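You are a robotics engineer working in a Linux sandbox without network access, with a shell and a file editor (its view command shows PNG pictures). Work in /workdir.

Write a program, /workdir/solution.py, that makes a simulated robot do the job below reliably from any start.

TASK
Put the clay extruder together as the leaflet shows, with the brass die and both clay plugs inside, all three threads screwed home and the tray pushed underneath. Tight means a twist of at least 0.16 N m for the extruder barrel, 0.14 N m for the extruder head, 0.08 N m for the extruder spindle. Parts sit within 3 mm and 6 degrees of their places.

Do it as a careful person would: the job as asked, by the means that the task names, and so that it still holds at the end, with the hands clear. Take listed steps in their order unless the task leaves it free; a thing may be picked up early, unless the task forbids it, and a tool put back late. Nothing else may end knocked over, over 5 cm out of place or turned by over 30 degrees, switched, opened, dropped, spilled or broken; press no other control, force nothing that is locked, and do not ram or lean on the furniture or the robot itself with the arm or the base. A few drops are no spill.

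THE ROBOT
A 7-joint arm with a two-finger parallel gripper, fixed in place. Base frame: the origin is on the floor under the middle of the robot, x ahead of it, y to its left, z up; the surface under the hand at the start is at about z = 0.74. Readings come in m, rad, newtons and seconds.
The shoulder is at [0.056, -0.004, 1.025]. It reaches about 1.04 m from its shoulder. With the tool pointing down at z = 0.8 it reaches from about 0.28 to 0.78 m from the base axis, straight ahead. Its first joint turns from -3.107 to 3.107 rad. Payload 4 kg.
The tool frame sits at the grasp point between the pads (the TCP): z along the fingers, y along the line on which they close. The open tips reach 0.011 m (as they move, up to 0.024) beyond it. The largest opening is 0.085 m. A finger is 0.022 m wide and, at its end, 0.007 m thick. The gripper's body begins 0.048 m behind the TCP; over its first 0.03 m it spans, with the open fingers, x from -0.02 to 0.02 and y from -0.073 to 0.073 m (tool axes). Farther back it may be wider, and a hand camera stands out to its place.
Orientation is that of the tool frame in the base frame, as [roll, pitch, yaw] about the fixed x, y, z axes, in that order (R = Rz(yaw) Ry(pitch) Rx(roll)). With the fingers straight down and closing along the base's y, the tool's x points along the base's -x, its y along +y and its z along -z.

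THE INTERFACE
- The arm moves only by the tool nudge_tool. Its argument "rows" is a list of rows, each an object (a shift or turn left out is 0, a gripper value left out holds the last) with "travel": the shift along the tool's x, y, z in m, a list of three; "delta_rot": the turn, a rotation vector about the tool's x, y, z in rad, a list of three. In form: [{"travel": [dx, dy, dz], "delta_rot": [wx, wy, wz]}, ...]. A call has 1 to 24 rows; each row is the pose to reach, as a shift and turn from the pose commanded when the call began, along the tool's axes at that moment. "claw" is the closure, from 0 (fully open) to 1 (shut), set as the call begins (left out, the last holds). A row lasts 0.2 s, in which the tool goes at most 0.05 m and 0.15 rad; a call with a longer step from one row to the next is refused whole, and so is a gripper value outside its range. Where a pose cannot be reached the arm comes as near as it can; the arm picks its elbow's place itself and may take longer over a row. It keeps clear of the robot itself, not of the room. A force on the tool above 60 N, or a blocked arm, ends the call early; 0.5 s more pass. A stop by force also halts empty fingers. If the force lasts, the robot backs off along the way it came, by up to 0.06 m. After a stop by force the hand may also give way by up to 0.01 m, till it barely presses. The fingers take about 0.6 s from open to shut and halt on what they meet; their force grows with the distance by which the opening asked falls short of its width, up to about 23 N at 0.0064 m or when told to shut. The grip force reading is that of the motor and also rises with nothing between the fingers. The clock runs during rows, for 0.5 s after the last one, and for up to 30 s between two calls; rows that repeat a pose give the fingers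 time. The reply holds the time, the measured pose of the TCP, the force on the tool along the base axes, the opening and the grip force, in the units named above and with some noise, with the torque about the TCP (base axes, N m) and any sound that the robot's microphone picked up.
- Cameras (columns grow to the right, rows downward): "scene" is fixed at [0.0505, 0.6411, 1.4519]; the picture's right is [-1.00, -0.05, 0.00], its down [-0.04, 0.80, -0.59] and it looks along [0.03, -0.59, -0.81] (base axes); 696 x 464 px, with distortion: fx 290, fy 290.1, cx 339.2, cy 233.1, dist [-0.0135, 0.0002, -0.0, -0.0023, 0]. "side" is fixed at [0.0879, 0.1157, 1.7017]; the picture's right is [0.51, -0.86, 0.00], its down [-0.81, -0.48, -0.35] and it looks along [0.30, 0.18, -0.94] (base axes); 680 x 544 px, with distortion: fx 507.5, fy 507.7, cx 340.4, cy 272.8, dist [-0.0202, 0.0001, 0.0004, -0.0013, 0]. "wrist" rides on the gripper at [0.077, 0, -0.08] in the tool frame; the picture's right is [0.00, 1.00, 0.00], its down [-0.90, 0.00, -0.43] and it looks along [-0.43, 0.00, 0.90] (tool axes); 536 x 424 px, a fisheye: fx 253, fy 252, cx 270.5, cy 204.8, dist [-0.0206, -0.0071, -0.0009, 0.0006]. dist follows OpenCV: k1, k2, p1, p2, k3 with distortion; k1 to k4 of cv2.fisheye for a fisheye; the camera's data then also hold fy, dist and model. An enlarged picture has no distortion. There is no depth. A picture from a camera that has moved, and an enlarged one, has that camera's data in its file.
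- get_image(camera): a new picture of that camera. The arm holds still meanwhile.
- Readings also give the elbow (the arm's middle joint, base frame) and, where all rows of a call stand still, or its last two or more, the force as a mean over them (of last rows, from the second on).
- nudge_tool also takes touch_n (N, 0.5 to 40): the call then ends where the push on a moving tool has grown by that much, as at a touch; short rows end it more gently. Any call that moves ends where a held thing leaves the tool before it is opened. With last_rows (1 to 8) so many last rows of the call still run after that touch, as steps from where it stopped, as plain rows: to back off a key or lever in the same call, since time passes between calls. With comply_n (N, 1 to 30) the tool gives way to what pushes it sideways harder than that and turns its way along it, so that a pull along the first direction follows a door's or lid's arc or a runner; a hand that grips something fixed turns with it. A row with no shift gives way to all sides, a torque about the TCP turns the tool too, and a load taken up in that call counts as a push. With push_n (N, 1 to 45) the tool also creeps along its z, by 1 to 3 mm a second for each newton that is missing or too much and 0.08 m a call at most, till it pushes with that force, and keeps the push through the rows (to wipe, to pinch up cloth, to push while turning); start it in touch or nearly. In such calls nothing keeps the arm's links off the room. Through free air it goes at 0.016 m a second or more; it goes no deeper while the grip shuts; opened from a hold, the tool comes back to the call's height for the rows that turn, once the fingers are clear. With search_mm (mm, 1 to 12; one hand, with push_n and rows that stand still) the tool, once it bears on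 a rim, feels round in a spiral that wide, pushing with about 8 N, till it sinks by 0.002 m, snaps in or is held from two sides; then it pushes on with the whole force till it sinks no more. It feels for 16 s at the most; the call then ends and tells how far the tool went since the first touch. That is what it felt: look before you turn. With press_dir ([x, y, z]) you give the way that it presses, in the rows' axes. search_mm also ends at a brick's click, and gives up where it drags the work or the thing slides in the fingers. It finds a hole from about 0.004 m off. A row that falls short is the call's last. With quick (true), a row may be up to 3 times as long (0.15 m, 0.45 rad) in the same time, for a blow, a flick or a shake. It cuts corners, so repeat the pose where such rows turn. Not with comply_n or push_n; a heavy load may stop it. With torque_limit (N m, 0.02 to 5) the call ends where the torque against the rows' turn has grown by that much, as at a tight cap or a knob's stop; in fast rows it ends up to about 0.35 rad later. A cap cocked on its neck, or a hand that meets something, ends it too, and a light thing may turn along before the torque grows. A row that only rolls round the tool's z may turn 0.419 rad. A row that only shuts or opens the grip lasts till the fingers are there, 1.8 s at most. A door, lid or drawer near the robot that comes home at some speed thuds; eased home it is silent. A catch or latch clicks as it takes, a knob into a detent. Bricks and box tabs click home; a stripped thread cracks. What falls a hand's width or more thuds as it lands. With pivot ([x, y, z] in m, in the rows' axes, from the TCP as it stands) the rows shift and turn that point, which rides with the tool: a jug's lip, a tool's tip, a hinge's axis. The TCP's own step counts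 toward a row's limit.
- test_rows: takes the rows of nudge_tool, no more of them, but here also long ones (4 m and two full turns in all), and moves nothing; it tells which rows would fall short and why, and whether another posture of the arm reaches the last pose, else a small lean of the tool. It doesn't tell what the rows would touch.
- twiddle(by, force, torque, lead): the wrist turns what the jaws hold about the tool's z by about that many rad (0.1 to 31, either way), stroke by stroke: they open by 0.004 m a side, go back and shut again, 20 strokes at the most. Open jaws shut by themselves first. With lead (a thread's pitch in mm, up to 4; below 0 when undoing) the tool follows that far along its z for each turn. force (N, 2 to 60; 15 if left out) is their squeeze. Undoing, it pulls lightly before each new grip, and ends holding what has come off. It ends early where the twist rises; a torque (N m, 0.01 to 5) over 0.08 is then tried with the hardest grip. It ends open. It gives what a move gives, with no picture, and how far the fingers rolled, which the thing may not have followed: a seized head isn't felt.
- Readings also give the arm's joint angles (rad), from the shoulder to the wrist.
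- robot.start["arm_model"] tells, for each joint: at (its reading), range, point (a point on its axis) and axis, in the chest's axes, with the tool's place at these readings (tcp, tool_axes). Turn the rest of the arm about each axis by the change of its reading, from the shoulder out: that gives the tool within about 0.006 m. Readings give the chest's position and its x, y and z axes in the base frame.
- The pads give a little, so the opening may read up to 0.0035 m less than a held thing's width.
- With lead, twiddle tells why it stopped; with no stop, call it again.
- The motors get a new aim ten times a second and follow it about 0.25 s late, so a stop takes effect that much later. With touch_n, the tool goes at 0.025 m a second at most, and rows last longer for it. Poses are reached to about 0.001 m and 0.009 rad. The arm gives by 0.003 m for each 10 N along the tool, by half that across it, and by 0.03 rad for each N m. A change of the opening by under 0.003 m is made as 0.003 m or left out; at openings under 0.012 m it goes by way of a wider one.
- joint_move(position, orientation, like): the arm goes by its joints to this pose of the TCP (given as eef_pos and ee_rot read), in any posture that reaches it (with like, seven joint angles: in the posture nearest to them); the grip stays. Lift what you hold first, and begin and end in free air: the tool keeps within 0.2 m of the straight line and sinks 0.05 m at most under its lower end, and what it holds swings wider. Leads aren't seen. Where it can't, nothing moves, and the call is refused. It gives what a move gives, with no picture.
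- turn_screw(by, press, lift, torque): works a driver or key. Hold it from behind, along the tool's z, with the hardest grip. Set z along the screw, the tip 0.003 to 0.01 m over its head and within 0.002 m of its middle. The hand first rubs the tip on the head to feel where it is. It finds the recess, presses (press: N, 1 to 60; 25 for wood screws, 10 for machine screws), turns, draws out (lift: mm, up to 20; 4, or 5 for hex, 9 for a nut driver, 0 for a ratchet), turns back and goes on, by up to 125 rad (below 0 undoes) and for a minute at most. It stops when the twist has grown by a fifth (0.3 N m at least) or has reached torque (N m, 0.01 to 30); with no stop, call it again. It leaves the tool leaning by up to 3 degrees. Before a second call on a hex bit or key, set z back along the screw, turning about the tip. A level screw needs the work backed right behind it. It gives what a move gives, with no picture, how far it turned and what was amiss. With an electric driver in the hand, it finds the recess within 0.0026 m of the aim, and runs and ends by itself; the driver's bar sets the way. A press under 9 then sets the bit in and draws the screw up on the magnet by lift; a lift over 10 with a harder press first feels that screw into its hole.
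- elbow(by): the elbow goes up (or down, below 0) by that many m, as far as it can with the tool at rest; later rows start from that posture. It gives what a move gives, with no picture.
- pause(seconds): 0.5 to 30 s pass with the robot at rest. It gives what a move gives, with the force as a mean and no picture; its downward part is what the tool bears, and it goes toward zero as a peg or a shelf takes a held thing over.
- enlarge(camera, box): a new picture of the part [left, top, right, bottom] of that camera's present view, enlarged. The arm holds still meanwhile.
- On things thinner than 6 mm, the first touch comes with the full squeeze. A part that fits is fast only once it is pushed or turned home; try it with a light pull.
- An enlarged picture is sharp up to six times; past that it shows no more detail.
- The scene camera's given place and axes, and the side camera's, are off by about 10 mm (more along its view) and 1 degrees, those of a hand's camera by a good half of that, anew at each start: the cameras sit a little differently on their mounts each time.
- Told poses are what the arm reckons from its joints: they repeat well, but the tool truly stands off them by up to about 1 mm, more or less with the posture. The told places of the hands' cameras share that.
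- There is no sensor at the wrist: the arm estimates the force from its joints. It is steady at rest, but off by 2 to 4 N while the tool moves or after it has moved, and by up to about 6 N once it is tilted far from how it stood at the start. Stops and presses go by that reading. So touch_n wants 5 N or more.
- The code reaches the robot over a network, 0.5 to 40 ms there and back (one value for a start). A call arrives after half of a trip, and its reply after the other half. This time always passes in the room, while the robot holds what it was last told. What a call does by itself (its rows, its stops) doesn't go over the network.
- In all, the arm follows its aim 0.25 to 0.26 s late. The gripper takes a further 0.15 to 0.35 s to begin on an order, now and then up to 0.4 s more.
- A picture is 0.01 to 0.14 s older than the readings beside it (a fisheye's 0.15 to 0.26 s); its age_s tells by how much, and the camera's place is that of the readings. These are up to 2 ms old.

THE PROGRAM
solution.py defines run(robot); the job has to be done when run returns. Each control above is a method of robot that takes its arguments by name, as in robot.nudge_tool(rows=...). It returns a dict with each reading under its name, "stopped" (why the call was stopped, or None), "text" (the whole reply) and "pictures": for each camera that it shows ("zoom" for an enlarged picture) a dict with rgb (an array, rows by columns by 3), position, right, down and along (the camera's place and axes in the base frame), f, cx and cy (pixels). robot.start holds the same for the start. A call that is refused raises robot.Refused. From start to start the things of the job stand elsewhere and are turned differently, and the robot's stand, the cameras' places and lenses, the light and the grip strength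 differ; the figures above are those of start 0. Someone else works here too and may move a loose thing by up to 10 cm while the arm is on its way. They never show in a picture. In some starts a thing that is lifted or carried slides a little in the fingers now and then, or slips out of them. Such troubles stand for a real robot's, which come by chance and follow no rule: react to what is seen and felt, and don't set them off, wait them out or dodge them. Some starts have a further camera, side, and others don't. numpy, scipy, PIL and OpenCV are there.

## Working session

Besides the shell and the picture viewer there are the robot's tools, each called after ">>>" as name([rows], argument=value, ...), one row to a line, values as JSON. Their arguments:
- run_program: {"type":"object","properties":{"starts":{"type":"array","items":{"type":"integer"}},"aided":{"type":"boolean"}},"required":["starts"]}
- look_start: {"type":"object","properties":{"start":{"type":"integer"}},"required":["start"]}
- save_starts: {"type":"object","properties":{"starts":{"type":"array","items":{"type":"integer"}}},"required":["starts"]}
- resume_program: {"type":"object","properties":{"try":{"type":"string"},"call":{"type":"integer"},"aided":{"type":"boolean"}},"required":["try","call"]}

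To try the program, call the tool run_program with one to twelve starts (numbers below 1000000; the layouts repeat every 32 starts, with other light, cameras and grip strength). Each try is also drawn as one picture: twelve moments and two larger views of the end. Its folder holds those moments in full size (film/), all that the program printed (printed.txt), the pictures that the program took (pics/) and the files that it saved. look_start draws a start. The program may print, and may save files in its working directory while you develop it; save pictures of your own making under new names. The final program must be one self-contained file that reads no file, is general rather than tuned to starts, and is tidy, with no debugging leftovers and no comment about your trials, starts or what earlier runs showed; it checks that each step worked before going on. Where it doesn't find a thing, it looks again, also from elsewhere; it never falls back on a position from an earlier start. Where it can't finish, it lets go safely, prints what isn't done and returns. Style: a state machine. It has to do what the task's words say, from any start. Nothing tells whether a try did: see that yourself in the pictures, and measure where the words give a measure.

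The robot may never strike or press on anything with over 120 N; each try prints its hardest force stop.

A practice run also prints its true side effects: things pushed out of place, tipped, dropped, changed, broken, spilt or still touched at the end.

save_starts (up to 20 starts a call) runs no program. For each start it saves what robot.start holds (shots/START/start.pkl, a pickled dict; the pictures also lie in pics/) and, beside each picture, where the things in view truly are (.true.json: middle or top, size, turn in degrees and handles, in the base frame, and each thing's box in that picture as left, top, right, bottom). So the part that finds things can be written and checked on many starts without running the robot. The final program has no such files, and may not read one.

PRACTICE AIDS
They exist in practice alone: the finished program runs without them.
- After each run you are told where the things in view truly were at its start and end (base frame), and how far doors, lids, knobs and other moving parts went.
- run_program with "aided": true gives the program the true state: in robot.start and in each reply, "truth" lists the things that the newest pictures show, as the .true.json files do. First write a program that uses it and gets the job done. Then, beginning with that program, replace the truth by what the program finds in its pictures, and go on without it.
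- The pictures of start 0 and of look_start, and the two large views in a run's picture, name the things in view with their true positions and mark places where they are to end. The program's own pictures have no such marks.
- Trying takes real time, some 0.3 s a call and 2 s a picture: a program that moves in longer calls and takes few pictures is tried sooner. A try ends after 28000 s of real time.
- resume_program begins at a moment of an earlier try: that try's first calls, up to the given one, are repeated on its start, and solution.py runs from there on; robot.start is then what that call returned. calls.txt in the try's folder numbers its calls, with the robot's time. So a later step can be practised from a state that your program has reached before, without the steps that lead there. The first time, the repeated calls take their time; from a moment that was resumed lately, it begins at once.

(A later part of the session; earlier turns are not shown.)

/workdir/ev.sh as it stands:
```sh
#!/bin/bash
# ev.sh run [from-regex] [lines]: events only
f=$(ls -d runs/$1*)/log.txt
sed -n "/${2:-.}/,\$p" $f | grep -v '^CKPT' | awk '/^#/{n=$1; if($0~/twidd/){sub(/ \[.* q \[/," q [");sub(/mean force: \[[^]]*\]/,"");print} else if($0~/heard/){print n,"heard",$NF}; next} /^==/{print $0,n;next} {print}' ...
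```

```bash
cd /workdir && cat src/40_scene.py src/50_plan.py
```

```text
# ---------------------------------------------------------------- what is on the table

@dataclass(frozen=True)
class Pinch:
    """A way to hold a round part, in mm and degrees."""
    width: float
    height: float       # of the point on the part's axis that lies between the pads
    inset: float        # how far the fingertips pass that point
    leans: tuple        # of the tool from the part's axis; 0 is from the top
    offset: float = 0   # of the pads, away from the table, so that their corners clear it


@dataclass(frozen=True)
class Kind:
    name: str
    shape: Shape
    colours: tuple = ()
    rests: tuple = (0,)         # tilts in which it may be found
    period: int = 0             # the turn about its axis after which it looks the same; 0 if round
    pinches: tuple = ()
    set_downs: tuple = (0,)     # tilts at which it may be let go on the table, the best first


def either_way(*leans):
    return tuple(side * lean for lean in leans for side in (1, -1))


SLIGHT = (0, *either_way(8, 16), 26)
ANY_WAY = (0, 12, 24, 36, 90, 147, 163, 180)
KINDS = {kind.name: kind for kind in [
    Kind("stand", STAND),
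    Kind("holder", HOLDER),
    Kind("tray", TRAY, ("yellow",), (0,), 180, (Pinch(2.6, 14, 7, (0, *either_way(14))),)),
    Kind("barrel", BARREL, ("grey",), (0, 84, 95, 106, 180), 0,
         (Pinch(44, 74, 12, SLIGHT), Pinch(44, 48, 13, either_way(45, 60, 75, 90)),
          Pinch(44, 48, 6, either_way(45, 60, 75, 90)), Pinch(44, 42, 13, either_way(110, 135)),
          Pinch(44, 42, 6, either_way(110, 135))), (0, 95)),
    Kind("head", HEAD, ("red",), ANY_WAY, 0,
         (Pinch(55, 11, 6, SLIGHT), Pinch(55, 13, 6, either_way(45, 60), 3),
          Pinch(24.8, 23, 5, SLIGHT), Pinch(55, 7, 8, either_way(90, 110, 135, 160))), (0, 25, 50, 90)),
    Kind("die", DIE, ("yellow",), ANY_WAY, 0,
         (Pinch(41, 12.5, 5.5, SLIGHT), Pinch(41, 12, 4, either_way(45, 60), 4),
          Pinch(41, 9, 10, either_way(90)), Pinch(41, 4.5, 3.5, either_way(135), 5)), (0, 25, 50, 90)),
    Kind("other die", DIE, ("red", "blue"), (0, 12, 24, 36)),
    Kind("spindle", SPINDLE, ("grey",), (0, 74, 180), 60,
         (Pinch(41, 61, 9, SLIGHT), Pinch(41, 61, 8, either_way(35, 50, 75)),
          Pinch(12, 25, 8, either_way(105, 120, 135, 150))), (74, 55, 35)),
    Kind("piston", PISTON, ("green",), (0, 12, 24, 36, 90, 107, 124, 180), 0,
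         (Pinch(16, 20, 7, SLIGHT), Pinch(16, 21, 4, either_way(45), 3),
          Pinch(35, 5, 8, either_way(90, 110, 135, 160))), (0, 25, 50, 90)),
    Kind("plug", PLUG, ("grey",), (0, 15, 30, 60, 75, 90), 0,
         (Pinch(34, 19, 6, SLIGHT), Pinch(34, 15, 7, either_way(45, 60, 90))), (0, 30, 90))]}


def all_round(pose):
    """The pose, turned about its own axis in steps."""
    level = np.cross(pose.z, UP)
    if np.linalg.norm(level) > 0.05:
        pose = Pose.of(pose.p, pose.z, level)
    return [pose @ spun(angle * DEG) for angle in range(0, 360, 15)]


@dataclass(eq=False)
class Thing:
    kind: Kind
    pose: Pose

    shape = property(lambda self: self.kind.shape)
    name = property(lambda self: self.kind.name)
    centre = property(lambda self: self.pose.outer(self.shape.middle))
    points = property(lambda self: self.pose.outer(self.shape.skin))
    tilt = property(lambda self: angle_between(self.pose.z, UP))

    def alike(self):
        """The poses in which the thing would offer the same hold."""
        if self.kind.period and self.tilt < 25 * DEG:
            return [self.pose @ spun(angle * DEG) for angle in range(0, 360, self.kind.period)]
        if self.shape is PLUG:
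            return all_round(self.pose) + all_round(self.pose.shifted(PLUG.height * self.pose.z) @ pitched(np.pi))
        return all_round(self.pose)


class Scene:
    def __init__(self):
        self.stand = None           # the stand's pose
        self.stack = []             # (kind, height) of the parts that are in place
        self.loose = []
        self.boards = []
        self.clutter = np.zeros((0, 3))
        self.table = None           # the outline of the table's top

    def on_stand(self, height, depth=0.0):
        return self.stand @ Pose(np.array([0, depth, height]) * MM)

    def fixed(self):
        if self.stand is None:
            return []
        return [Thing(kind, self.on_stand(height)) for kind, height in [(KINDS["stand"], 0), *self.stack]]

    def top(self):
        """The highest part of the stack that shows from all sides."""
        return [thing for thing in self.fixed() if thing.shape in (STAND, BARREL, HEAD)][-1]

    def all(self, name):
        return [thing for thing in self.loose if thing.name == name]

    @contextmanager
    def including(self, thing):
        """Counts the thing as an obstacle for a while."""
        self.loose.append(thing)
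        try:
            yield
        finally:
            self.loose.remove(thing)

    def floor(self, points, margin=0.0):
        """The height of the table, the board or the stand's plate under each point."""
        height = np.full(np.shape(points)[:-1], TABLE_Z)
        slabs = [(board, BOARD, BOARD_TOP) for board in self.boards]
        for pose, shape, top in slabs + [(self.stand, STAND, PLATE_TOP)] * bool(self.stand):
            over = (np.abs(pose.inner(points)[..., :2]) < shape.high[:2] + margin).all(-1)
            height = np.where(over, TABLE_Z + top, height)
        return height

    def resting(self, shape, pose):
        """The pose, raised or lowered until the shape touches the table or a board."""
        points = pose.outer(shape.skin)
        return pose.shifted(UP * (self.floor(points) - points[:, 2]).max())

    def near(self, point, *without):
        """(shape, pose) of the things that may hide what is at the point."""
        return [(thing.shape, thing.pose) for thing in self.fixed() + self.loose
                if thing not in without and thing.shape is not HOLDER
                and np.linalg.norm((thing.centre - point)[:2]) < 0.13]

    def room(self, *without):
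        clouds = [thing.points for thing in self.fixed() + self.loose if thing not in without]
        return Room(self, np.vstack(clouds + [self.clutter]))


def hand_boxes(opening):
    """Low and high corners (tool frame) of boxes round the fingers, hand, camera and wrist."""
    y, tip, span = opening / 2 / MM, fingertip(opening) / MM, 62 + 130 * opening
    finger = np.array([[-11, y, tip - 8, 11, y + 7.5, tip], [-11, y, tip - 40, 11, y + 15, tip - 7],
                       [-16, y, tip - 56, 16, y + 33, tip - 38]])
    body = [[-20, -span, -100, 20, span, -25], [-42, -42, -360, 42, 42, -95],
            [-53, -20, -120, 0, 20, -80], [0, -15, -125, 98, 15, -78], [0, -46, -172, 78, 46, -128]]
    boxes = np.vstack([finger, finger[:, [0, 4, 2, 3, 1, 5]] * [1, -1, 1, 1, -1, 1], body]) * MM
    return boxes[:, :3], boxes[:, 3:]


class Room:
    """Tells how near the hand and its load come to everything else."""
    FAR = 0.03
    SHARES = np.array(np.meshgrid(*[[0, 0.5, 1]] * 3)).reshape(3, -1).T

    def __init__(self, scene, points):
        self.scene = scene
        self.points = points

    def distance(self, frame, low, high):
        local = frame.inner(self.points)
        local = local[((local > low.min(0) - self.FAR) & (local < high.max(0) + self.FAR)).all(1)]
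        outside = np.maximum(np.maximum(low[:, None] - local, local - high[:, None]), 0)
        return np.sqrt((outside ** 2).sum(2).min(initial=self.FAR ** 2))

    def headroom(self, frame, low, high):
        """How high each box is over the table and the boards."""
        points = frame.outer(low[:, None] + self.SHARES * (high - low)[:, None])
        return (points[..., 2] - self.scene.floor(points, 4 * MM)).min(1)

    def gap(self, tool, opening):
        """The hand's clearance; the fingers may come nearer to the table than the rest."""
        low, high = hand_boxes(opening)
        headroom = self.headroom(tool, low, high)
        least = min(4 * (headroom[:6].min() - 1 * MM), headroom[6:].min() - 5 * MM)
        return least if least <= 0 else min(least, self.distance(tool, low, high))

    def load_gap(self, shape, pose):
        low, high = shape.low[None], shape.high[None]
        return min(self.headroom(pose, low, high)[0], self.distance(pose, low, high))


# ---------------------------------------------------------------- planning

@dataclass
class Grip:
    hold: Pose          # the part in the tool's frame
    width: float
    cost: float = 0.0

    opening = property(lambda self: self.width + 16 * MM)
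    lean = property(lambda self: angle_between(self.hold.z, -UP))


def pinch_grip(point, width, inset, lean, spin=0.0, offset=0.0):
    """The grip round a point of the part, with the camera toward the bearing spin."""
    tool = Pose.of(point, -UP, heading(spin)) @ pitched(lean)
    tool = backed(tool, fingertip(width) - inset).shifted(offset * np.sign(np.sin(2 * lean)) * tool.x)
    return Grip(tool.inverse(), width)


def grips(kind):
    """Round parts are held across their axis, the tray by an end wall."""
    offset, spins = ([0, -53.7 * MM, 0], (0, np.pi)) if kind.shape is TRAY else (0, (0,))
    return [replace(pinch_grip(UP * pinch.height * MM + offset, pinch.width * MM, pinch.inset * MM,
                               lean * DEG, spin, pinch.offset * MM),
                    cost=0.3 * rank + 0.012 * (abs(lean) - abs(pinch.leans[0])) + 0.05 * (lean < 0))
            for rank, pinch in enumerate(kind.pinches) for lean in pinch.leans for spin in spins]


class Planner:
    LEAST_GAP = 2.5 * MM
    LEAST_SLACK = 0.06
    BACK = 0.07
    LIFT = 0.04
    STEP = np.array([0.035, 0.035, 0.06, 0.05, 0.1, 0.08, 0.15])

    def __init__(self, kinematics, scene):
        self.kinematics = kinematics
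        self.scene = scene

    def ease(self, room, stations):
        """How well the arm can take these (tool pose, opening) pairs: 0 for not at all, up to 2."""
        slack = min(self.kinematics.slack(self.kinematics.solve(tool)) for tool, _ in stations)
        if slack < self.LEAST_SLACK:
            return 0.0
        gap = np.inf
        for tool, opening in stations:
            gap = min(gap, room.gap(tool, opening))
            if gap < self.LEAST_GAP:
                return 0.0
        return 1.2 * np.tanh(gap / (10 * MM)) + 0.8 * np.tanh(slack / 0.4)

    def grasp_ease(self, room, tool, grip):
        """The ease of taking a part at this tool pose, or of leaving it there."""
        return self.ease(room, [(tool, grip.opening), (tool, grip.width),
                                (backed(tool, 0.025), grip.opening),
                                (backed(tool, self.BACK), grip.opening),
                                (tool.shifted(self.LIFT * UP), grip.width)])

    def best_tool(self, room, poses, grip, roll=0.0):
        """(ease, tool pose) for the easiest of a part's poses, best with the last joint near roll."""
        rated = []
        for pose in poses:
            tool = pose @ grip.hold.inverse()
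            ease = self.grasp_ease(room, tool, grip) * (1 - 0.8 * tool.y[2] ** 2)
            if ease:
                ease /= 1 + 0.03 * abs(self.kinematics.solve(tool)[6] - roll)
            rated.append((ease, tool))
        return max(rated, key=lambda entry: entry[0])

    def picks(self, thing):
        """The (ease, grip, tool pose) with which the thing can be taken, the best first."""
        room, poses = self.scene.room(thing), thing.alike()
        rated = [(grip, *self.best_tool(room, poses, grip)) for grip in grips(thing.kind)]
        return sorted([(ease, grip, tool) for grip, ease, tool in rated if ease],
                      key=lambda pick: pick[1].cost - pick[0])

    def direct_pick(self, thing, goals):
        """The best (grip, tool pose) that serves to take the thing and bring it to a goal, or None."""
        room, rated = self.scene.room(thing), []
        for ease, grip, tool in self.picks(thing):
            least = min(ease, self.best_tool(room, goals, grip)[0])
            if least:
                rated.append((least + 0.2 * ease - grip.cost, grip, tool))
        return max(rated, key=lambda entry: entry[0])[1:] if rated else None

    def free_spots(self, thing):
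        """Level places with room round them and within easy reach, the best first."""
        scene, base, radius = self.scene, self.kinematics.base, thing.shape.size / 2
        spots = Chart.GRID[::7, ::7].reshape(-1, 3)
        out = np.linalg.norm((spots - base)[:, :2], axis=1)
        spots = spots[(out > 0.38) & (out < 0.66) & (depth_inside(scene.table, spots) > radius + 0.02)]
        ring = np.array([(radius + 8 * MM) * heading(angle) for angle in np.arange(0, 6.2, 0.39)])
        spots = spots[np.ptp(scene.floor(spots[:, None] + ring), axis=1) == 0]
        others = scene.room(thing).points[::7, :2]
        gaps = np.array([np.linalg.norm(others - spot[:2], axis=1).min() - radius for spot in spots])
        cost = (np.linalg.norm((spots - thing.centre)[:, :2], axis=1) - 4 * np.minimum(gaps, 0.07)
                + np.abs(np.linalg.norm((spots - base)[:, :2], axis=1) - 0.53))
        return [spots[k] for k in np.argsort(cost) if gaps[k] > 0.015][:30:3]

    def berth(self, thing, grip, tilts):
        """A tool pose at which the thing, held in the grip, can be set down, or None."""
        room, spots = self.scene.room(thing), self.free_spots(thing)
        for tilt, spot in product(tilts, spots):
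            outward, poses = bearing(spot - self.kinematics.base), []
            for way in either_way(80, 110, 140) if tilt else (0,):
                pose = spun(outward + way * DEG) @ pitched(tilt * DEG)
                pose = pose.shifted(spot - pose.outer(thing.shape.middle))
                poses += all_round(self.scene.resting(thing.shape, pose).shifted(1 * MM * UP))
            ease, tool = self.best_tool(room, poses, grip)
            if ease > 0.5:
                return tool
        return None

    def roundabout_pick(self, thing):
        """A (grip, tool pose) with which the thing can be laid down more handily, or None."""
        picks = self.picks(thing)
        for tilt, (_, grip, tool) in product(thing.kind.set_downs, picks):
            if self.berth(thing, grip, [tilt]):
                return grip, tool
        return None

    def stand_shift(self):
        """A clear slide of the stand that lets the upright hand reach over it; None if it needs or has none."""
        scene, kinematics = self.scene, self.kinematics
        outward = bearing(scene.stand.p - kinematics.base)

        def reaches(shift):
            tool = Pose.of(scene.stand.p + shift + 0.27 * UP, -UP, heading(outward))
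            return kinematics.slack(kinematics.solve(tool)) > 2 * self.LEAST_SLACK

        if reaches(0):
            return None
        others = scene.stand.inner(np.vstack([thing.points for thing in scene.loose]
                                             + [board.outer(BOARD.points) for board in scene.boards]))[:, :2]

        def gap(shift):
            return (np.abs(others - (shift @ scene.stand.R)[:2]) - STAND.high[:2]).max(1).min()

        shifts = []
        for way in range(-60, 61, 10):
            shift = np.zeros(3)
            while not reaches(shift + 8 * MM * heading(outward)) and np.linalg.norm(shift) < 0.15:
                further = shift - 3 * MM * heading(outward + way * DEG)
                if gap(further) < min(5 * MM, gap(np.zeros(3)) - 0.5 * MM):
                    break
                shift = further
            shifts.append(shift)
        best = min(shifts, key=lambda shift: shift @ heading(outward) + 0.3 * np.linalg.norm(shift))
        return best if np.linalg.norm(best) > 5 * MM else None

    def raised(self, pose, height):
        """Joint angles for the pose lifted to a height, drawn in or out as far as need be."""
        inward = -heading(bearing(pose.p - self.kinematics.base))
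        for pull in (0, 0.03, -0.03, 0.06, -0.06, 0.1, -0.1, 0.16):
            joints = self.kinematics.solve(pose.at_height(max(height, pose.p[2])).shifted(pull * inward))
            if self.kinematics.slack(joints) > 0.02:
                return joints
        return None

    def route(self, start, joints, goal, clearance, keep_low=False):
        """Tool poses from start to goal, as low as they can be and still keep clear."""
        first, last = (self.kinematics.solve(pose) for pose in (start, goal))
        if self.kinematics.slack(last) < 0:
            raise Setback("a pose is out of reach")
        first = joints.copy() if first is None else first
        first[6] = joints[6] + wrap(first[6] - joints[6])
        needed = min(0.018, clearance(start) - 2 * MM, clearance(goal) - 2 * MM)
        back = (start.p - goal.p) * [1, 1, 0]
        vias = [[]]
        if keep_low and np.linalg.norm(back) > 0.16:
            vias = [[goal.shifted(distance * unit(back))] for distance in (0.11, 0.15)] + vias
        for height in (0, *np.arange(min(start.p[2], goal.p[2]) + 0.02, 1.2, 0.025)):
            for via in vias:
                low = max(height, start.p[2])
                stops = [first, self.raised(start, height),
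                         *(self.raised(pose.at_height(z), 0) for pose in via if low < goal.p[2]
                           for z in (low, goal.p[2])),
                         self.raised(goal, height), last]
                if any(stop is None for stop in stops):
                    continue
                path = np.vstack([np.linspace(a, b, int(np.abs((b - a) / self.STEP).max()) + 2)[1:]
                                  for a, b in zip(stops, stops[1:])])
                poses = [self.kinematics.chain(point)[0] for point in path]
                if all(clearance(pose) >= needed for pose in poses):
                    return [start] + poses[:-1] + [goal]
        raise Setback("no clear way for the arm")
```

>>> run_program(starts=[224,225,226,227], aided=true)

```text
start 224: the program ran to its end; ended at 1020 s after 431 calls; force stops 5, the hardest at 83 N; side effects: none; picture: runs/014_start224/film.png
truly, at the start (base frame, m): clay extruder stand middle [0.429, 0.398, 0.772], turned -47.0 degrees; brass twig die middle [0.156, 0.526, 0.759], turned 173.0 degrees; grey clay plug middle [0.172, 0.364, 0.751], turned 15.0 degrees; grey clay plug middle [0.188, 0.578, 0.763], turned 137.0 degrees; extruder piston middle [0.336, 0.469, 0.752], turned 149.0 degrees; yellow catch tray middle [0.647, 0.168, 0.762], turned -48.0 degrees; extruder barrel middle [0.311, 0.24, 0.766], turned 157.0 degrees; extruder head middle [0.533, 0.095, 0.765], turned -53.0 degrees; extruder spindle middle [0.53, 0.237, 0.785], turned -48.0 degrees; red star die middle [0.188, 0.454, 0.759], turned -43.0 degrees; blue ribbon die middle [0.064, 0.571, 0.759], turned -43.0 degrees; die ware board middle [0.202, 0.593, 0.746], turned -43.0 degrees
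truly, at the end (base frame, m): clay extruder stand middle [0.404, 0.418, 0.772], turned -56.0 degrees; brass twig die middle [0.403, 0.418, 0.807], turned 90.0 degrees; grey clay plug middle [0.403, 0.417, 0.848], turned -15.0 degrees; grey clay plug middle [0.403, 0.417, 0.825], turned 87.0 degrees; extruder piston middle [0.403, 0.417, 0.872], turned 70.0 degrees; yellow catch tray middle [0.654, 0.166, 0.762], turned -165.0 degrees; extruder barrel middle [0.404, 0.418, 0.838], turned -79.0 degrees; extruder head middle [0.404, 0.418, 0.885], turned 130.0 degrees; extruder spindle middle [0.404, 0.418, 0.918], turned 16.0 degrees; red star die middle [0.188, 0.454, 0.759], turned -43.0 degrees; extruder ware board middle [0.577, 0.185, 0.761], turned -48.0 degrees; die ware board middle [0.202, 0.593, 0.746], turned -43.0 degrees
fetch: the fingers did not close on the die as they should
screw: the spindle did not come tight
slide_tray: no clear way for the arm
slide_tray: the arm was stopped on its way: stopped in row 7: the force on the tool passed its limit at 83 N (the readings are from after the stop); the commanded pose is now the measured one
slide_tray: the arm was stopped on its way: stopped in row 6: the force on the tool passed its limit at 80 N (the readings are from after the stop); the commanded pose is now the measured one
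recover: the arm was stopped on its way: stopped in row 6: the force on the tool passed its limit at 68 N (the readings are from after the stop); the commanded pose is now the measured one
slide_tray: the arm was stopped on its way: stopped in row 7: the force on the tool passed its limit at 80 N (the readings are from after the stop); the commanded pose is now the measured one
slide_tray: the arm was stopped on its way: stopped in row 6: the force on the tool passed its limit at 82 N (the readings are from after the stop); the commanded pose is now the measured one
slide_tray: no clear way for the arm
recover: the stand is not seen well enough to measure it
recover: the stand is not seen well enough to measure it
recover: the stand is not seen well enough to measure it
recover: no clear way for the arm
Not done: tray

start 225: the program ran to its end; ended at 734 s after 389 calls; force stops 0; side effects: none; picture: runs/014_start225/film.png
truly, at the start (base frame, m): clay extruder stand middle [0.57, 0.32, 0.772], turned -40.0 degrees; brass twig die middle [0.458, 0.401, 0.75], turned 82.0 degrees; grey clay plug middle [0.453, 0.574, 0.763], turned -109.0 degrees; grey clay plug middle [0.335, 0.494, 0.763], turned 133.0 degrees; extruder piston middle [0.431, 0.246, 0.752], turned -127.0 degrees; yellow catch tray middle [0.797, 0.101, 0.762], turned -50.0 degrees; extruder barrel middle [0.5, 0.181, 0.766], turned -68.0 degrees; extruder head middle [0.664, 0.046, 0.765], turned -14.0 degrees; extruder spindle middle [0.683, 0.174, 0.785], turned -50.0 degrees; red star die middle [0.328, 0.37, 0.759], turned -47.0 degrees
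truly, at the end (base frame, m): clay extruder stand middle [0.653, 0.322, 0.772], turned -53.0 degrees; brass twig die middle [0.653, 0.323, 0.807], turned -25.0 degrees; grey clay plug middle [0.652, 0.321, 0.848], turned -167.0 degrees; grey clay plug middle [0.653, 0.321, 0.825], turned 86.0 degrees; extruder piston middle [0.654, 0.322, 0.872], turned -147.0 degrees; yellow catch tray middle [0.801, 0.095, 0.762], turned -51.0 degrees; extruder barrel middle [0.653, 0.322, 0.838], turned -106.0 degrees; extruder head middle [0.653, 0.322, 0.888], turned 9.0 degrees; extruder spindle middle [0.69, 0.171, 0.785], turned -52.0 degrees; red star die middle [0.328, 0.37, 0.759], turned -47.0 degrees; die ware board middle [0.35, 0.507, 0.746], turned -47.0 degrees
screw: the barrel did not come tight
screw: the barrel did not come tight
fetch: the fingers did not close on the plug as they should
screw: the head did not come tight
check: there is no place to look from
check: there is no place to look from
check: there is no place to look from
check: there is no place to look from
check: there is no place to look from
check: there is no place to look from
check: there is no place to look from
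check: there is no place to look from
check: there is no place to look from
check: there is no place to look from
Not done: head, spindle, tray

start 226: the program ran to its end; ended at 753 s after 372 calls; force stops 0; side effects: none; picture: runs/014_start226/film.png
truly, at the start (base frame, m): clay extruder stand middle [0.538, 0.42, 0.772], turned -42.0 degrees; brass twig die middle [0.344, 0.396, 0.747], turned -160.0 degrees; grey clay plug middle [0.485, 0.547, 0.751], turned 55.0 degrees; grey clay plug middle [0.3, 0.619, 0.763], turned 135.0 degrees; extruder piston middle [0.15, 0.54, 0.752], turned 171.0 degrees; yellow catch tray middle [0.774, 0.209, 0.762], turned -46.0 degrees; extruder barrel middle [0.649, 0.096, 0.777], turned 117.0 degrees; extruder head middle [0.429, 0.264, 0.753], turned 43.0 degrees; extruder spindle middle [0.656, 0.276, 0.785], turned -46.0 degrees; red star die middle [0.297, 0.496, 0.759], turned -45.0 degrees; blue ribbon die middle [0.176, 0.615, 0.759], turned -45.0 degrees; die ware board middle [0.314, 0.634, 0.746], turned -45.0 degrees
truly, at the end (base frame, m): clay extruder stand middle [0.568, 0.424, 0.772], turned -49.0 degrees; brass twig die middle [0.568, 0.423, 0.807], turned -168.0 degrees; grey clay plug middle [0.567, 0.424, 0.848], turned 56.0 degrees; grey clay plug middle [0.567, 0.424, 0.825], turned 93.0 degrees; extruder piston middle [0.568, 0.424, 0.872], turned 135.0 degrees; yellow catch tray middle [0.774, 0.209, 0.762], turned -46.0 degrees; extruder barrel middle [0.568, 0.424, 0.838], turned 146.0 degrees; extruder head middle [0.568, 0.424, 0.885], turned 96.0 degrees; extruder spindle middle [0.656, 0.276, 0.785], turned -46.0 degrees; red star die middle [0.297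, 0.496, 0.759], turned -45.0 degrees
screw: the barrel did not come tight
screw: the barrel did not come tight
check: there is no place to look from
check: there is no place to look from
check: there is no place to look from
check: there is no place to look from
check: there is no place to look from
check: there is no place to look from
check: there is no place to look from
check: there is no place to look from
check: there is no place to look from
check: there is no place to look from
check: there is no place to look from
Not done: head, spindle, tray

start 227: the program ran to its end; ended at 1550 s after 681 calls; force stops 0; side effects: none; picture: runs/014_start227/film.png
truly, at the start (base frame, m): clay extruder stand middle [0.449, 0.373, 0.772], turned -54.0 degrees; brass twig die middle [0.231, 0.632, 0.759], turned 100.0 degrees; grey clay plug middle [0.416, 0.588, 0.763], turned 45.0 degrees; grey clay plug middle [0.231, 0.544, 0.763], turned 137.0 degrees; extruder piston middle [0.346, 0.31, 0.752], turned 135.0 degrees; yellow catch tray middle [0.698, 0.137, 0.762], turned -48.0 degrees; extruder barrel middle [0.54, 0.302, 0.766], turned 127.0 degrees; extruder head middle [0.401, 0.235, 0.753], turned 44.0 degrees; extruder spindle middle [0.581, 0.207, 0.785], turned -48.0 degrees; red star die middle [0.232, 0.42, 0.759], turned -43.0 degrees; blue ribbon die middle [0.107, 0.535, 0.759], turned -43.0 degrees; die ware board middle [0.244, 0.558, 0.746], turned -43.0 degrees
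truly, at the end (base frame, m): clay extruder stand middle [0.529, 0.406, 0.772], turned -55.0 degrees; brass twig die middle [0.529, 0.406, 0.807], turned 32.0 degrees; grey clay plug middle [0.529, 0.407, 0.848], turned 35.0 degrees; grey clay plug middle [0.53, 0.406, 0.825], turned 75.0 degrees; extruder piston middle [0.528, 0.406, 0.872], turned 92.0 degrees; yellow catch tray middle [0.512, 0.391, 0.761], turned -56.0 degrees; extruder barrel middle [0.529, 0.406, 0.838], turned -86.0 degrees; extruder head middle [0.529, 0.406, 0.885], turned 79.0 degrees; extruder spindle middle [0.529, 0.406, 0.918], turned 24.0 degrees; red star die middle [0.232, 0.42, 0.759], turned -43.0 degrees; extruder ware board middle [0.63, 0.153, 0.761], turned -49.0 degrees; die ware board middle [0.244, 0.558, 0.746], turned -43.0 degrees
insert: the stand is not where it was
recover: the stand is not seen well enough to measure it
recover: the stand is not seen well enough to measure it
screw: the barrel did not come tight
screw: the barrel did not come tight
screw: the head did not come tight
screw: the head did not come tight
screw: the spindle did not come tight
slide_tray: no clear way for the arm
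recover: the arm was stopped on its way: stopped in row 9: the held thing left the tool; the commanded pose is now the measured one
slide_tray: no clear way for the arm
The extruder is assembled.
```

```bash
cd /workdir && ./ev.sh 014_start227 'INSERT barrel' 150
```

```text
== INSERT barrel 
hold barrel 0.63 40 0.62 36 [0.1 0. 0.5 0. 0.1 0.1] [0.1 0. 0.4 0. 0.1 0.1]
sight stand 0.0 -1000 [0. 0. 0.]
sight stand 0.0 -1000 [0. 0. 0.]
SETBACK the stand is not where it was
== RECOVER barrel #76
confirm stand 0.34 [ 1.092 0.718 -0.200]
teal [(1285, ([0.466, 0.390, 0.752 ]))]
calibrate [[0.41, 0.34, 0.54, 0.33], [0.58, 0.42, 0.6, 0.41]]
SETBACK the stand is not seen well enough to measure it
== RECOVER barrel #93
confirm stand 0.07 [ 3.659 2.347 -0.215]
teal [(1193, ([0.463, 0.390, 0.752 ]))]
calibrate [[0.49, 0.26, 0.48, 0.4], [0.57, 0.41, 0.56, 0.46]]
calibrate [[0.58, 0.42, 0.57, 0.41], [0.49, 0.34, 0.49, 0.35]]
SETBACK the stand is not seen well enough to measure it
== RECOVER barrel #107
confirm stand 0.07 [-4.205 -4.855 -0.038]
teal [(1930, ([0.448 , 0.374, 0.752 ]))]
calibrate [[0.6, 0.48, 0.51, 0.52], [0.7, 0.62, 0.63, 0.6]]
calibrate [[0.71, 0.65, 0.63, 0.67], [0.61, 0.49, 0.55, 0.57]]
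calibrate [[0.71, 0.65, 0.63, 0.67], [0.61, 0.5, 0.55, 0.57]]
== CHECK barrel #129
sight stand 0.63 86 [-0.9 0.1 -0.7]
check barrel 0.16 -35 foot 62.41 seat 54 tilt 0.4 [-1.6 1.1]
== SURVEY barrel #132
confirm stand 0.69 [ 0.649 -0.521 -0.509]
survey boards [(([0.244 , 0.559, 0.739]), 137), (([0.629, 0.155, 0.739]), 132)] clutter [1925, 3036]
identify blue [0.106 0.535] [('other die', (0.81), 60)] T 0 [0.108 0.535 0.758]
identify red [0.230 0.421] [('head', (0.18), -42), ('other die', (0.76), 58)] T 0 [0.233 0.419 0.758]
identify red [0.391 0.249] [('head', (0.56), 53), ('other die', (0.23), -10)] T 1 [0.401 0.234 0.751]
identify yellow [0.703 0.135] [('tray', (0.81), 145), ('die', (0.1), -22)] T 0 [0.698 0.137 0.761]
identify green [0.346 0.312] [('piston', (0.64), 63)] T 0 [0.346 0.309 0.752]
identify grey [0.581 0.205] [('barrel', (0.33), -21), ('spindle', (0.54), 42), ('plug', (0.16), -21)] T 0 [0.581 0.206 0.784]
identify grey [0.234 0.542] [('barrel', (0.11), -59), ('spindle', (0.14), -33), ('plug', (0.7), 43)] T 0 [0.231 0.543 0.763]
identify grey [0.417 0.592] [('barrel', (0.23), -27), ('spindle', (0.15), -35), ('plug', (0.65), 39)] T 0 [0.416 0.587 0.763]
identify grey [0.519 0.697] [('barrel', (0.31), -18), ('spindle', (0.38), -23), ('plug', (0.25), -10)] T 88 [0.527 0.703 0.757]
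identify grey [0.488 0.666] [('barrel', (0.31), -34), ('spindle', (0.41), -19), ('plug', (0.21), -12)] T 90 [0.490 0.667 0.757]
identify grey [0.532 0.735] [('barrel', (0.28), -21), ('spindle', (0.24), -29), ('plug', (0.49), 6)] T 90 [0.529 0.725 0.756]
identify grey [0.561 0.064] [('barrel', (0.67), 80), ('spindle', (0.21), -21), ('plug', (0.17), -16)] T 0 [0.562 0.080 0.794]
== FETCH barrel #169
take barrel lean 0 0.66 [ 0.279 -0.385 0.154] tilt 0.1 0.1
hold barrel 0.61 38 0.61 38 [-0.7 0.1 -0.3 0.2 0.1 -0. ] [-0.3 0.2 -1.5 0.3 -0.3 -0. ]
== INSERT barrel #177
hold barrel 0.59 41 0.59 37 [ 0.6 0.3 -1. -0. -0.4 -0. ] [ 0.4 0.2 -0.5 -0. -0.3 -0. ]
sight stand 0.54 74 [ 0.5 0.6 -0.2]
insert barrel foot 58.705 lowest 55.5 [2.5 1.1 0. ]
== SCREW barrel #185
#186 344.2/554 twidd 0 {'by': 6.9, 'lead': 1.5, 'torque': 0.26} q [ 1.12 0.74 0.64 1.44 -0.47 1.1 -2.22] | fingers rolled: 6.894 | strokes: 3
#192 370.5/589 twidd 0 {'by': 6.9, 'lead': 1.5, 'torque': 0.26} q [ 1.42 1.13 1.49 1.47 -1.12 1.54 -0.01] | fingers rolled: 0.0 | strokes: 0 | stopped: the grip shut on nothing
SETBACK the barrel did not come tight
== RECOVER barrel #196
confirm stand 0.12 [-4.834 4.866 -0.110]
teal [(1829, ([0.477, 0.376, 0.752 ]))]
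calibrate [[0.43, 0.39, 0.46, 0.36], [0.54, 0.51, 0.49, 0.49]]
calibrate [[0.49, 0.5, 0.48, 0.48], [0.39, 0.39, 0.45, 0.4]]
calibrate [[0.51, 0.5, 0.48, 0.48], [0.4, 0.44, 0.45, 0.4]]
== CHECK barrel #213
sight stand 0.64 89 [-0.7 0.6 -1. ]
check barrel 0.64 44 foot 57.46 seat 54 tilt 0.2 [0. 0.3]
== REGRIP barrel #216
sight barrel 0.65 75 [ 1.7 -0.4 -1.4]
== SCREW barrel #221
#222 444.6/691 twidd 0 {'by': 6.9, 'lead': 1.5, 'torque': 0.26} q [ 1.01 0.78 0.53 1.33 -0.4 1.14 -2.27] | fingers rolled: 6.894 | strokes: 3
#228 472.0/722 twidd 0 {'by': 6.9, 'lead': 1.5, 'torque': 0.26} q [ 1.35 1.18 1.53 1.37 -1.18 1.6 0.02] | fingers rolled: 0.0 | strokes: 0 | stopped: the grip shut on nothing
SETBACK the barrel did not come tight
== RECOVER barrel #232
confirm stand 0.11 [-2.607 1.110 0.013]
teal [(1807, ([0.505, 0.376, 0.752 ]))]
calibrate [[0.43, 0.37, 0.44, 0.4], [0.53, 0.48, 0.5, 0.51]]
calibrate [[0.48, 0.48, 0.48, 0.47], [0.41, 0.36, 0.43, 0.38]]
calibrate [[0.51, 0.48, 0.48, 0.47], [0.42, 0.39, 0.43, 0.4]]
== CHECK barrel #250
sight stand 0.66 96 [-0.4 0.3 -0.5]
check barrel 0.67 50 foot 55.63 seat 54 tilt 0.1 [0.3 0.1]
== REGRIP barrel #253
sight barrel 0.66 77 [ 1.4 -0.2 -0.7]
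== SCREW barrel #258
#259 554.5/842 twidd 0 {'by': 6.9, 'lead': 1.5, 'torque': 0.26} q [ 0.77 0.79 0.15 1.23 -0.12 1.13 -0.64] | fingers rolled: 5.882 | strokes: 4 | stopped: the twist at the wrist rose to the t
== CHECK barrel #262
sight stand 0.67 98 [-0.1 -0.1 -0.6]
check barrel 0.66 50 foot 53.97 seat 54 tilt 0.2 [ 0.3 -0.4]
== FETCH plug #265
take plug lean 0 0.77 [ 1.318 -0.902 -0.651] tilt 0.1 0.1
hold plug 0.68 17 0.68 18 [-0.1 0.9 -0.1 0.4 0.2 -0. ] [ 0.1 0.9 -0.5 0.3 0. -0. ]
== INSERT plug #273
hold plug 0.66 21 0.67 24 [ 0.2 -0.1 -0.2 -0.1 -0.1 -0. ] [ 0.3 -0.1 -0.3 -0. -0.1 -0. ]
sight barrel 0.61 48 [ 0.8 -0.8 -0.5]
insert plug foot 131.684 lowest 132 [ 2.4 -0.5 -1.6]
== CHECK plug #281
sight barrel 0.69 100 [ 0.7 -1. -0.8]
check plug 0.88 54 foot 74.26 seat 74 tilt 0.1 [-0.4 -1.3]
== FETCH plug #284
take plug lean 0 0.81 [ 0.170 -1.217 -0.911 ] tilt 0.2 0.3
hold plug 0.66 23 0.66 23 [-0.7 0.9 -1. -0. 0.1 -0. ] [-0.7 0.9 -1. -0. 0.1 -0. ]
== INSERT plug #292
hold plug 0.67 23 0.67 23 [-0.4 -0.1 0.5 0. 0. 0. ] [-0.3 -0.1 0.3 0. -0. 0. ]
sight barrel 0.64 54 [-0. 0.2 -0.5]
insert plug foot 132.130 lowest 132 [ 3. -0.6 -2.7]
== CHECK plug #300
sight barrel 0.67 104 [ 0.2 -0. -1.3]
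check plug 0.93 50 foot 97.39 seat 97 tilt 1.0 [-0.7 1.5]
== FETCH piston #303
take piston lean 0 0.8 [ 0.620 -0.396 0.064] tilt 0.2 0.4
hold piston 0.73 39 0.73 39 [-0.3 0.8 0.6 -0. -0.1 -0. ] [-0.2 0.9 0.5 -0.1 -0.2 -0. ]
== INSERT piston #311
hold piston 0.75 40 0.74 37 [-0.2 -0.1 0.3 -0.2 0.3 0. ] [ 0.2 -0.1 -0.6 -0. -0.3 -0. ]
sight barrel 0.69 59 [-0.3 0.1 -0.6]
insert piston foot 131.747 lowest 132 [ 3.1 -0.9 -1.6]
== CHECK piston #319
sight barrel 0.68 94 [ 0.3 0.3 -1.4]
check piston 0.88 73 foot 121.0 seat 120 tilt 0.4 [0.5 0.4]
== FETCH head #322
take head lean 0 0.52 [-0.269 -0.492 -0.218] tilt 0.9 1.0
hold head 0.43 10 0.48 16 [0.1 0.5 0.5 0.5 0.4 0. ] [ 3.4 0.9 -6.4 0.3 -4.2 -0. ]
== INSERT head #330
hold head 0.44 14 0.44 16 [-0.6 0.3 -0.3 0.2 -0.1 -0. ] [-0.8 0.6 -0.8 -0.4 -1.6 -0. ]
sight barrel 0.68 52 [ 0.3 0.6 -0.1]
insert head foot 134.854 lowest 133.5 [ 4.6 -0.8 0.9]
== SCREW head #335
#336 681.5/1047 twidd 0 {'by': 6.9, 'lead': 1.5, 'torque': 0.23} q [ 0.96 0.79 0.52 1.23 -0.38 1.2 -2.28] | fingers rolled: 6.894 | strokes: 3
#342 707.9/1084 twidd 0 {'by': 6.9, 'lead': 1.5, 'torque': 0.23} q [ 1.27 1.21 1.58 1.26 -1.23 1.68 0.05] | fingers rolled: 0.0 | strokes: 0 | stopped: the grip shut on nothing
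SETBACK the head did not come tight
== RECOVER head #346
confirm stand 0.14 [-3.392 6.455 0.205]
teal [(1491, ([0.531, 0.373, 0.752 ]))]
calibrate [[0.49, 0.45, 0.48, 0.42], [0.6, 0.57, 0.57, 0.56]]
calibrate [[0.59, 0.6, 0.62, 0.54], [0.48, 0.47, 0.53, 0.49]]
calibrate [[0.58, 0.6, 0.62, 0.54], [0.47, 0.45, 0.52, 0.48]]
== CHECK head #364
sight barrel 0.56 19 [-0.5 0.3 0. ]
check head 0.56 48 foot 133.5 seat 132 tilt 0.4 [ 0.1 -1.5]
== REGRIP head #367
sight head 0.53 44 [ 1.1 -1.2 -0.4]
== SCREW head #372
#373 783.0/1195 twidd 0 {'by': 6.9, 'lead': 1.5, 'torque': 0.23} q [ 0.89 0.87 0.53 1.09 -0.42 1.28 -2.31] | fingers rolled: 6.894 | strokes: 3
#379 808.3/1230 twidd 0 {'by': 6.9, 'lead': 1.5, 'torque': 0.23} q [ 1.21 1.11 1.34 1.22 -1.05 1.53 0.04] | fingers rolled: 0.0 | strokes: 0 | stopped: the grip shut on nothing
SETBACK the head did not come tight
== RECOVER head #383
confirm stand 0.29 [ 4.913 -5.215 -0.104]
teal [(1499, ([0.546, 0.371, 0.752 ]))]
calibrate [[0.45, 0.51, 0.46, 0.46], [0.6, 0.63, 0.54, 0.52]]
calibrate [[0.57, 0.63, 0.6, 0.55], [0.45, 0.51, 0.51, 0.45]]
calibrate [[0.58, 0.62, 0.6, 0.54], [0.46, 0.47, 0.51, 0.45]]
== CHECK head #401
sight barrel 0.6 21 [ 0.5 -0. -0. ]
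check head 0.56 51 foot 131.72 seat 132 tilt 0.6 [ 0.8 -0.5]
== REGRIP head #404
sight head 0.5 35 [ 0.6 -1. -0.5]
== SCREW head #409
```

View /workdir/runs/014_start227/film.png

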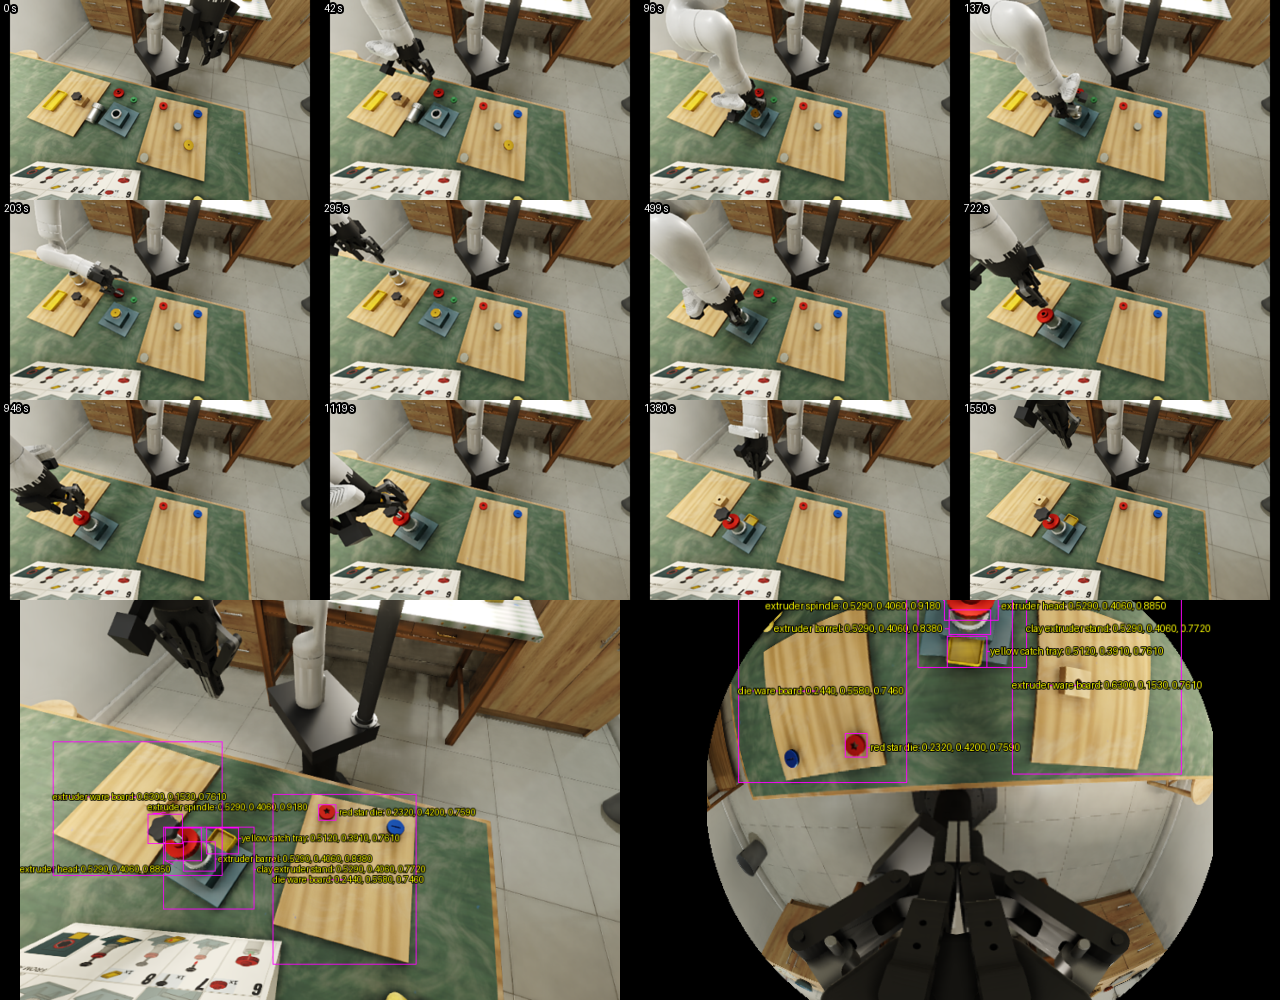

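```bash
cd /workdir && cat lg.sh; sed -n '/^#184 /,/^#197 /p' runs/014_start227/log.txt | cut -c1-330
```

```text
#!/bin/bash
# lg.sh run [from-regex]: compact log
f=$(ls -d runs/$1*)/log.txt
sed -n "/${2:-.}/,\$p" $f | grep -v ' pic \|^lean' | sed 's/ q \[[^]]*\]//; s/ M \[[^]]*\]//; s/mean force: \[[^]]*\]//; s/; the commanded pose.*//; s/the force on the tool changed by as much as was asked/TOUCH/; s/out of reach, approached as far as the arm can/OOR/; s/  */ /g' | cut -c1-${3:-220}
#184 317.1/518 nudge 2  [448.5 371.6 900.3] F [2.3, -0.2, -3.8] M [-0.06, 0.37, 0.13] w43.2 g23 q [ 0.73  0.66 -0.06  1.4   0.04  1.07  1.15] 
#185 320.3/522 nudge 13 {'touch_n': 7.0} [448.8 371.4 880.7] F [2.5, 1.1, 0.0] M [-0.24, 0.23, 0.16] w43.2 g24 q [ 0.73  0.69 -0.06  1.42  0.04  1.03  1.14] stopped in row 13: the force on the tool changed by as much as was asked; the commanded pose now lies on the row's line, as far along as the tool got
insert barrel foot 58.70548162949118 lowest 55.5 [2.5 1.1 0. ]
== SCREW barrel
CKPT SCREW_barrel 185
#186 344.2/554 twidd 0 {'by': 6.9, 'lead': 1.5, 'torque': 0.26} [448.6 373.  879.5] F [3.2, -0.8, 0.0] M [-0.09, 0.43, 0.17] w64.4 g0 q [ 1.12  0.74  0.64  1.44 -0.47  1.1  -2.22] mean force: [3.25, -0.54, 0.03] | fingers rolled: 6.894 | strokes: 3
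#187 347.8/558 nudge 23  [448.6 373.1 879.6] F [3.7, 1.7, -1.7] M [-0.21, 0.46, 0.16] w64.4 g0 q [ 1.37  1.46  1.98  1.45 -1.5   1.98 -3.06] out of reach, approached as far as the arm can: row 13 (row 13: joint 7 at its end (1 is at the shoulder); short by 0.0 m and 0.122 rad)
#188 348.8/559 nudge 2  [449.8 372.3 880.9] F [2.9, 1.3, -1.6] M [-0.22, 0.4, 0.04] w64.4 g0 q [ 1.36  1.45  1.98  1.44 -1.5   1.98 -3.06] 
#189 349.7/560 nudge 2  [449.3 372.5 880.6] F [2.3, 0.5, -2.6] M [-0.1, 0.26, 0.05] w64.4 g0 q [ 1.37  1.43  1.95  1.45 -1.47  1.95 -3.06] 
#190 350.6/561 nudge 2  [449.7 371.9 880.7] F [2.6, 0.2, -2.7] M [-0.1, 0.35, 0.08] w64.4 g0 q [ 1.38  1.42  1.93  1.45 -1.46  1.94 -3.06] 
#191 351.5/561 elbow 0 {'by': 0.3} [449.7 372.  880.8] F [2.5, 0.1, -2.7] M [-0.07, 0.34, 0.09] w64.4 g0 q [ 1.38  1.42  1.93  1.45 -1.46  1.94 -3.06] out of reach, approached as far as the arm can: row 1
#192 370.5/589 twidd 0 {'by': 6.9, 'lead': 1.5, 'torque': 0.26} [444.2 372.9 876.6] F [2.8, 1.7, -1.9] M [-0.39, 0.47, 0.09] w0.0 g18 q [ 1.42  1.13  1.49  1.47 -1.12  1.54 -0.01] mean force: [3.07, 1.69, -1.68] | fingers rolled: 0.0 | strokes: 0 | stopped: the grip shut on nothing
#193 372.2/592 nudge 2 {'claw': 0.297} [444.3 372.8 876.6] F [3.8, 1.9, -1.4] M [-0.4, 0.56, 0.05] w59.6 g0 q [ 1.42  1.13  1.49  1.47 -1.12  1.54 -0.01] mean force: [3.52, 1.78, -1.45]
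#194 373.4/593 nudge 3  [444.5 372.8 901.8] F [3.3, -1.8, -2.8] M [0.1, 0.45, -0.11] w59.6 g0 q [ 1.42  1.09  1.51  1.43 -1.09  1.57 -0.04] 
#195 374.5/594 nudge 3  [443.3 372.4 936.5] F [3.4, -1.2, -2.4] M [0.02, 0.51, -0.06] w59.6 g0 q [ 1.42  1.04  1.54  1.38 -1.05  1.64 -0.06] 
#196 377.5/596 elbow 0 {'by': 0.3} [443.7 372.3 936.3] F [2.0, 0.5, 0.0] M [-0.15, 0.21, -0.01] w59.6 g0 q [ 0.96  0.63  0.34  1.36 -0.21  1.18 -0.64] out of reach, approached as far as the arm can: row 1
SETBACK the barrel did not come tight
== RECOVER barrel
CKPT RECOVER_barrel 196
#197 379.6/598 pause 0 {'seconds': 1.5} [443.4 372.3 936.1] F [1.9, 0.5, 0.1] M [-0.16, 0.19, -0.01] w59.6 g0 q [ 0.97  0.63  0.34  1.36 -0.21  1.18 -0.64] mean force: [1.99, 0.41, 0.1]
```

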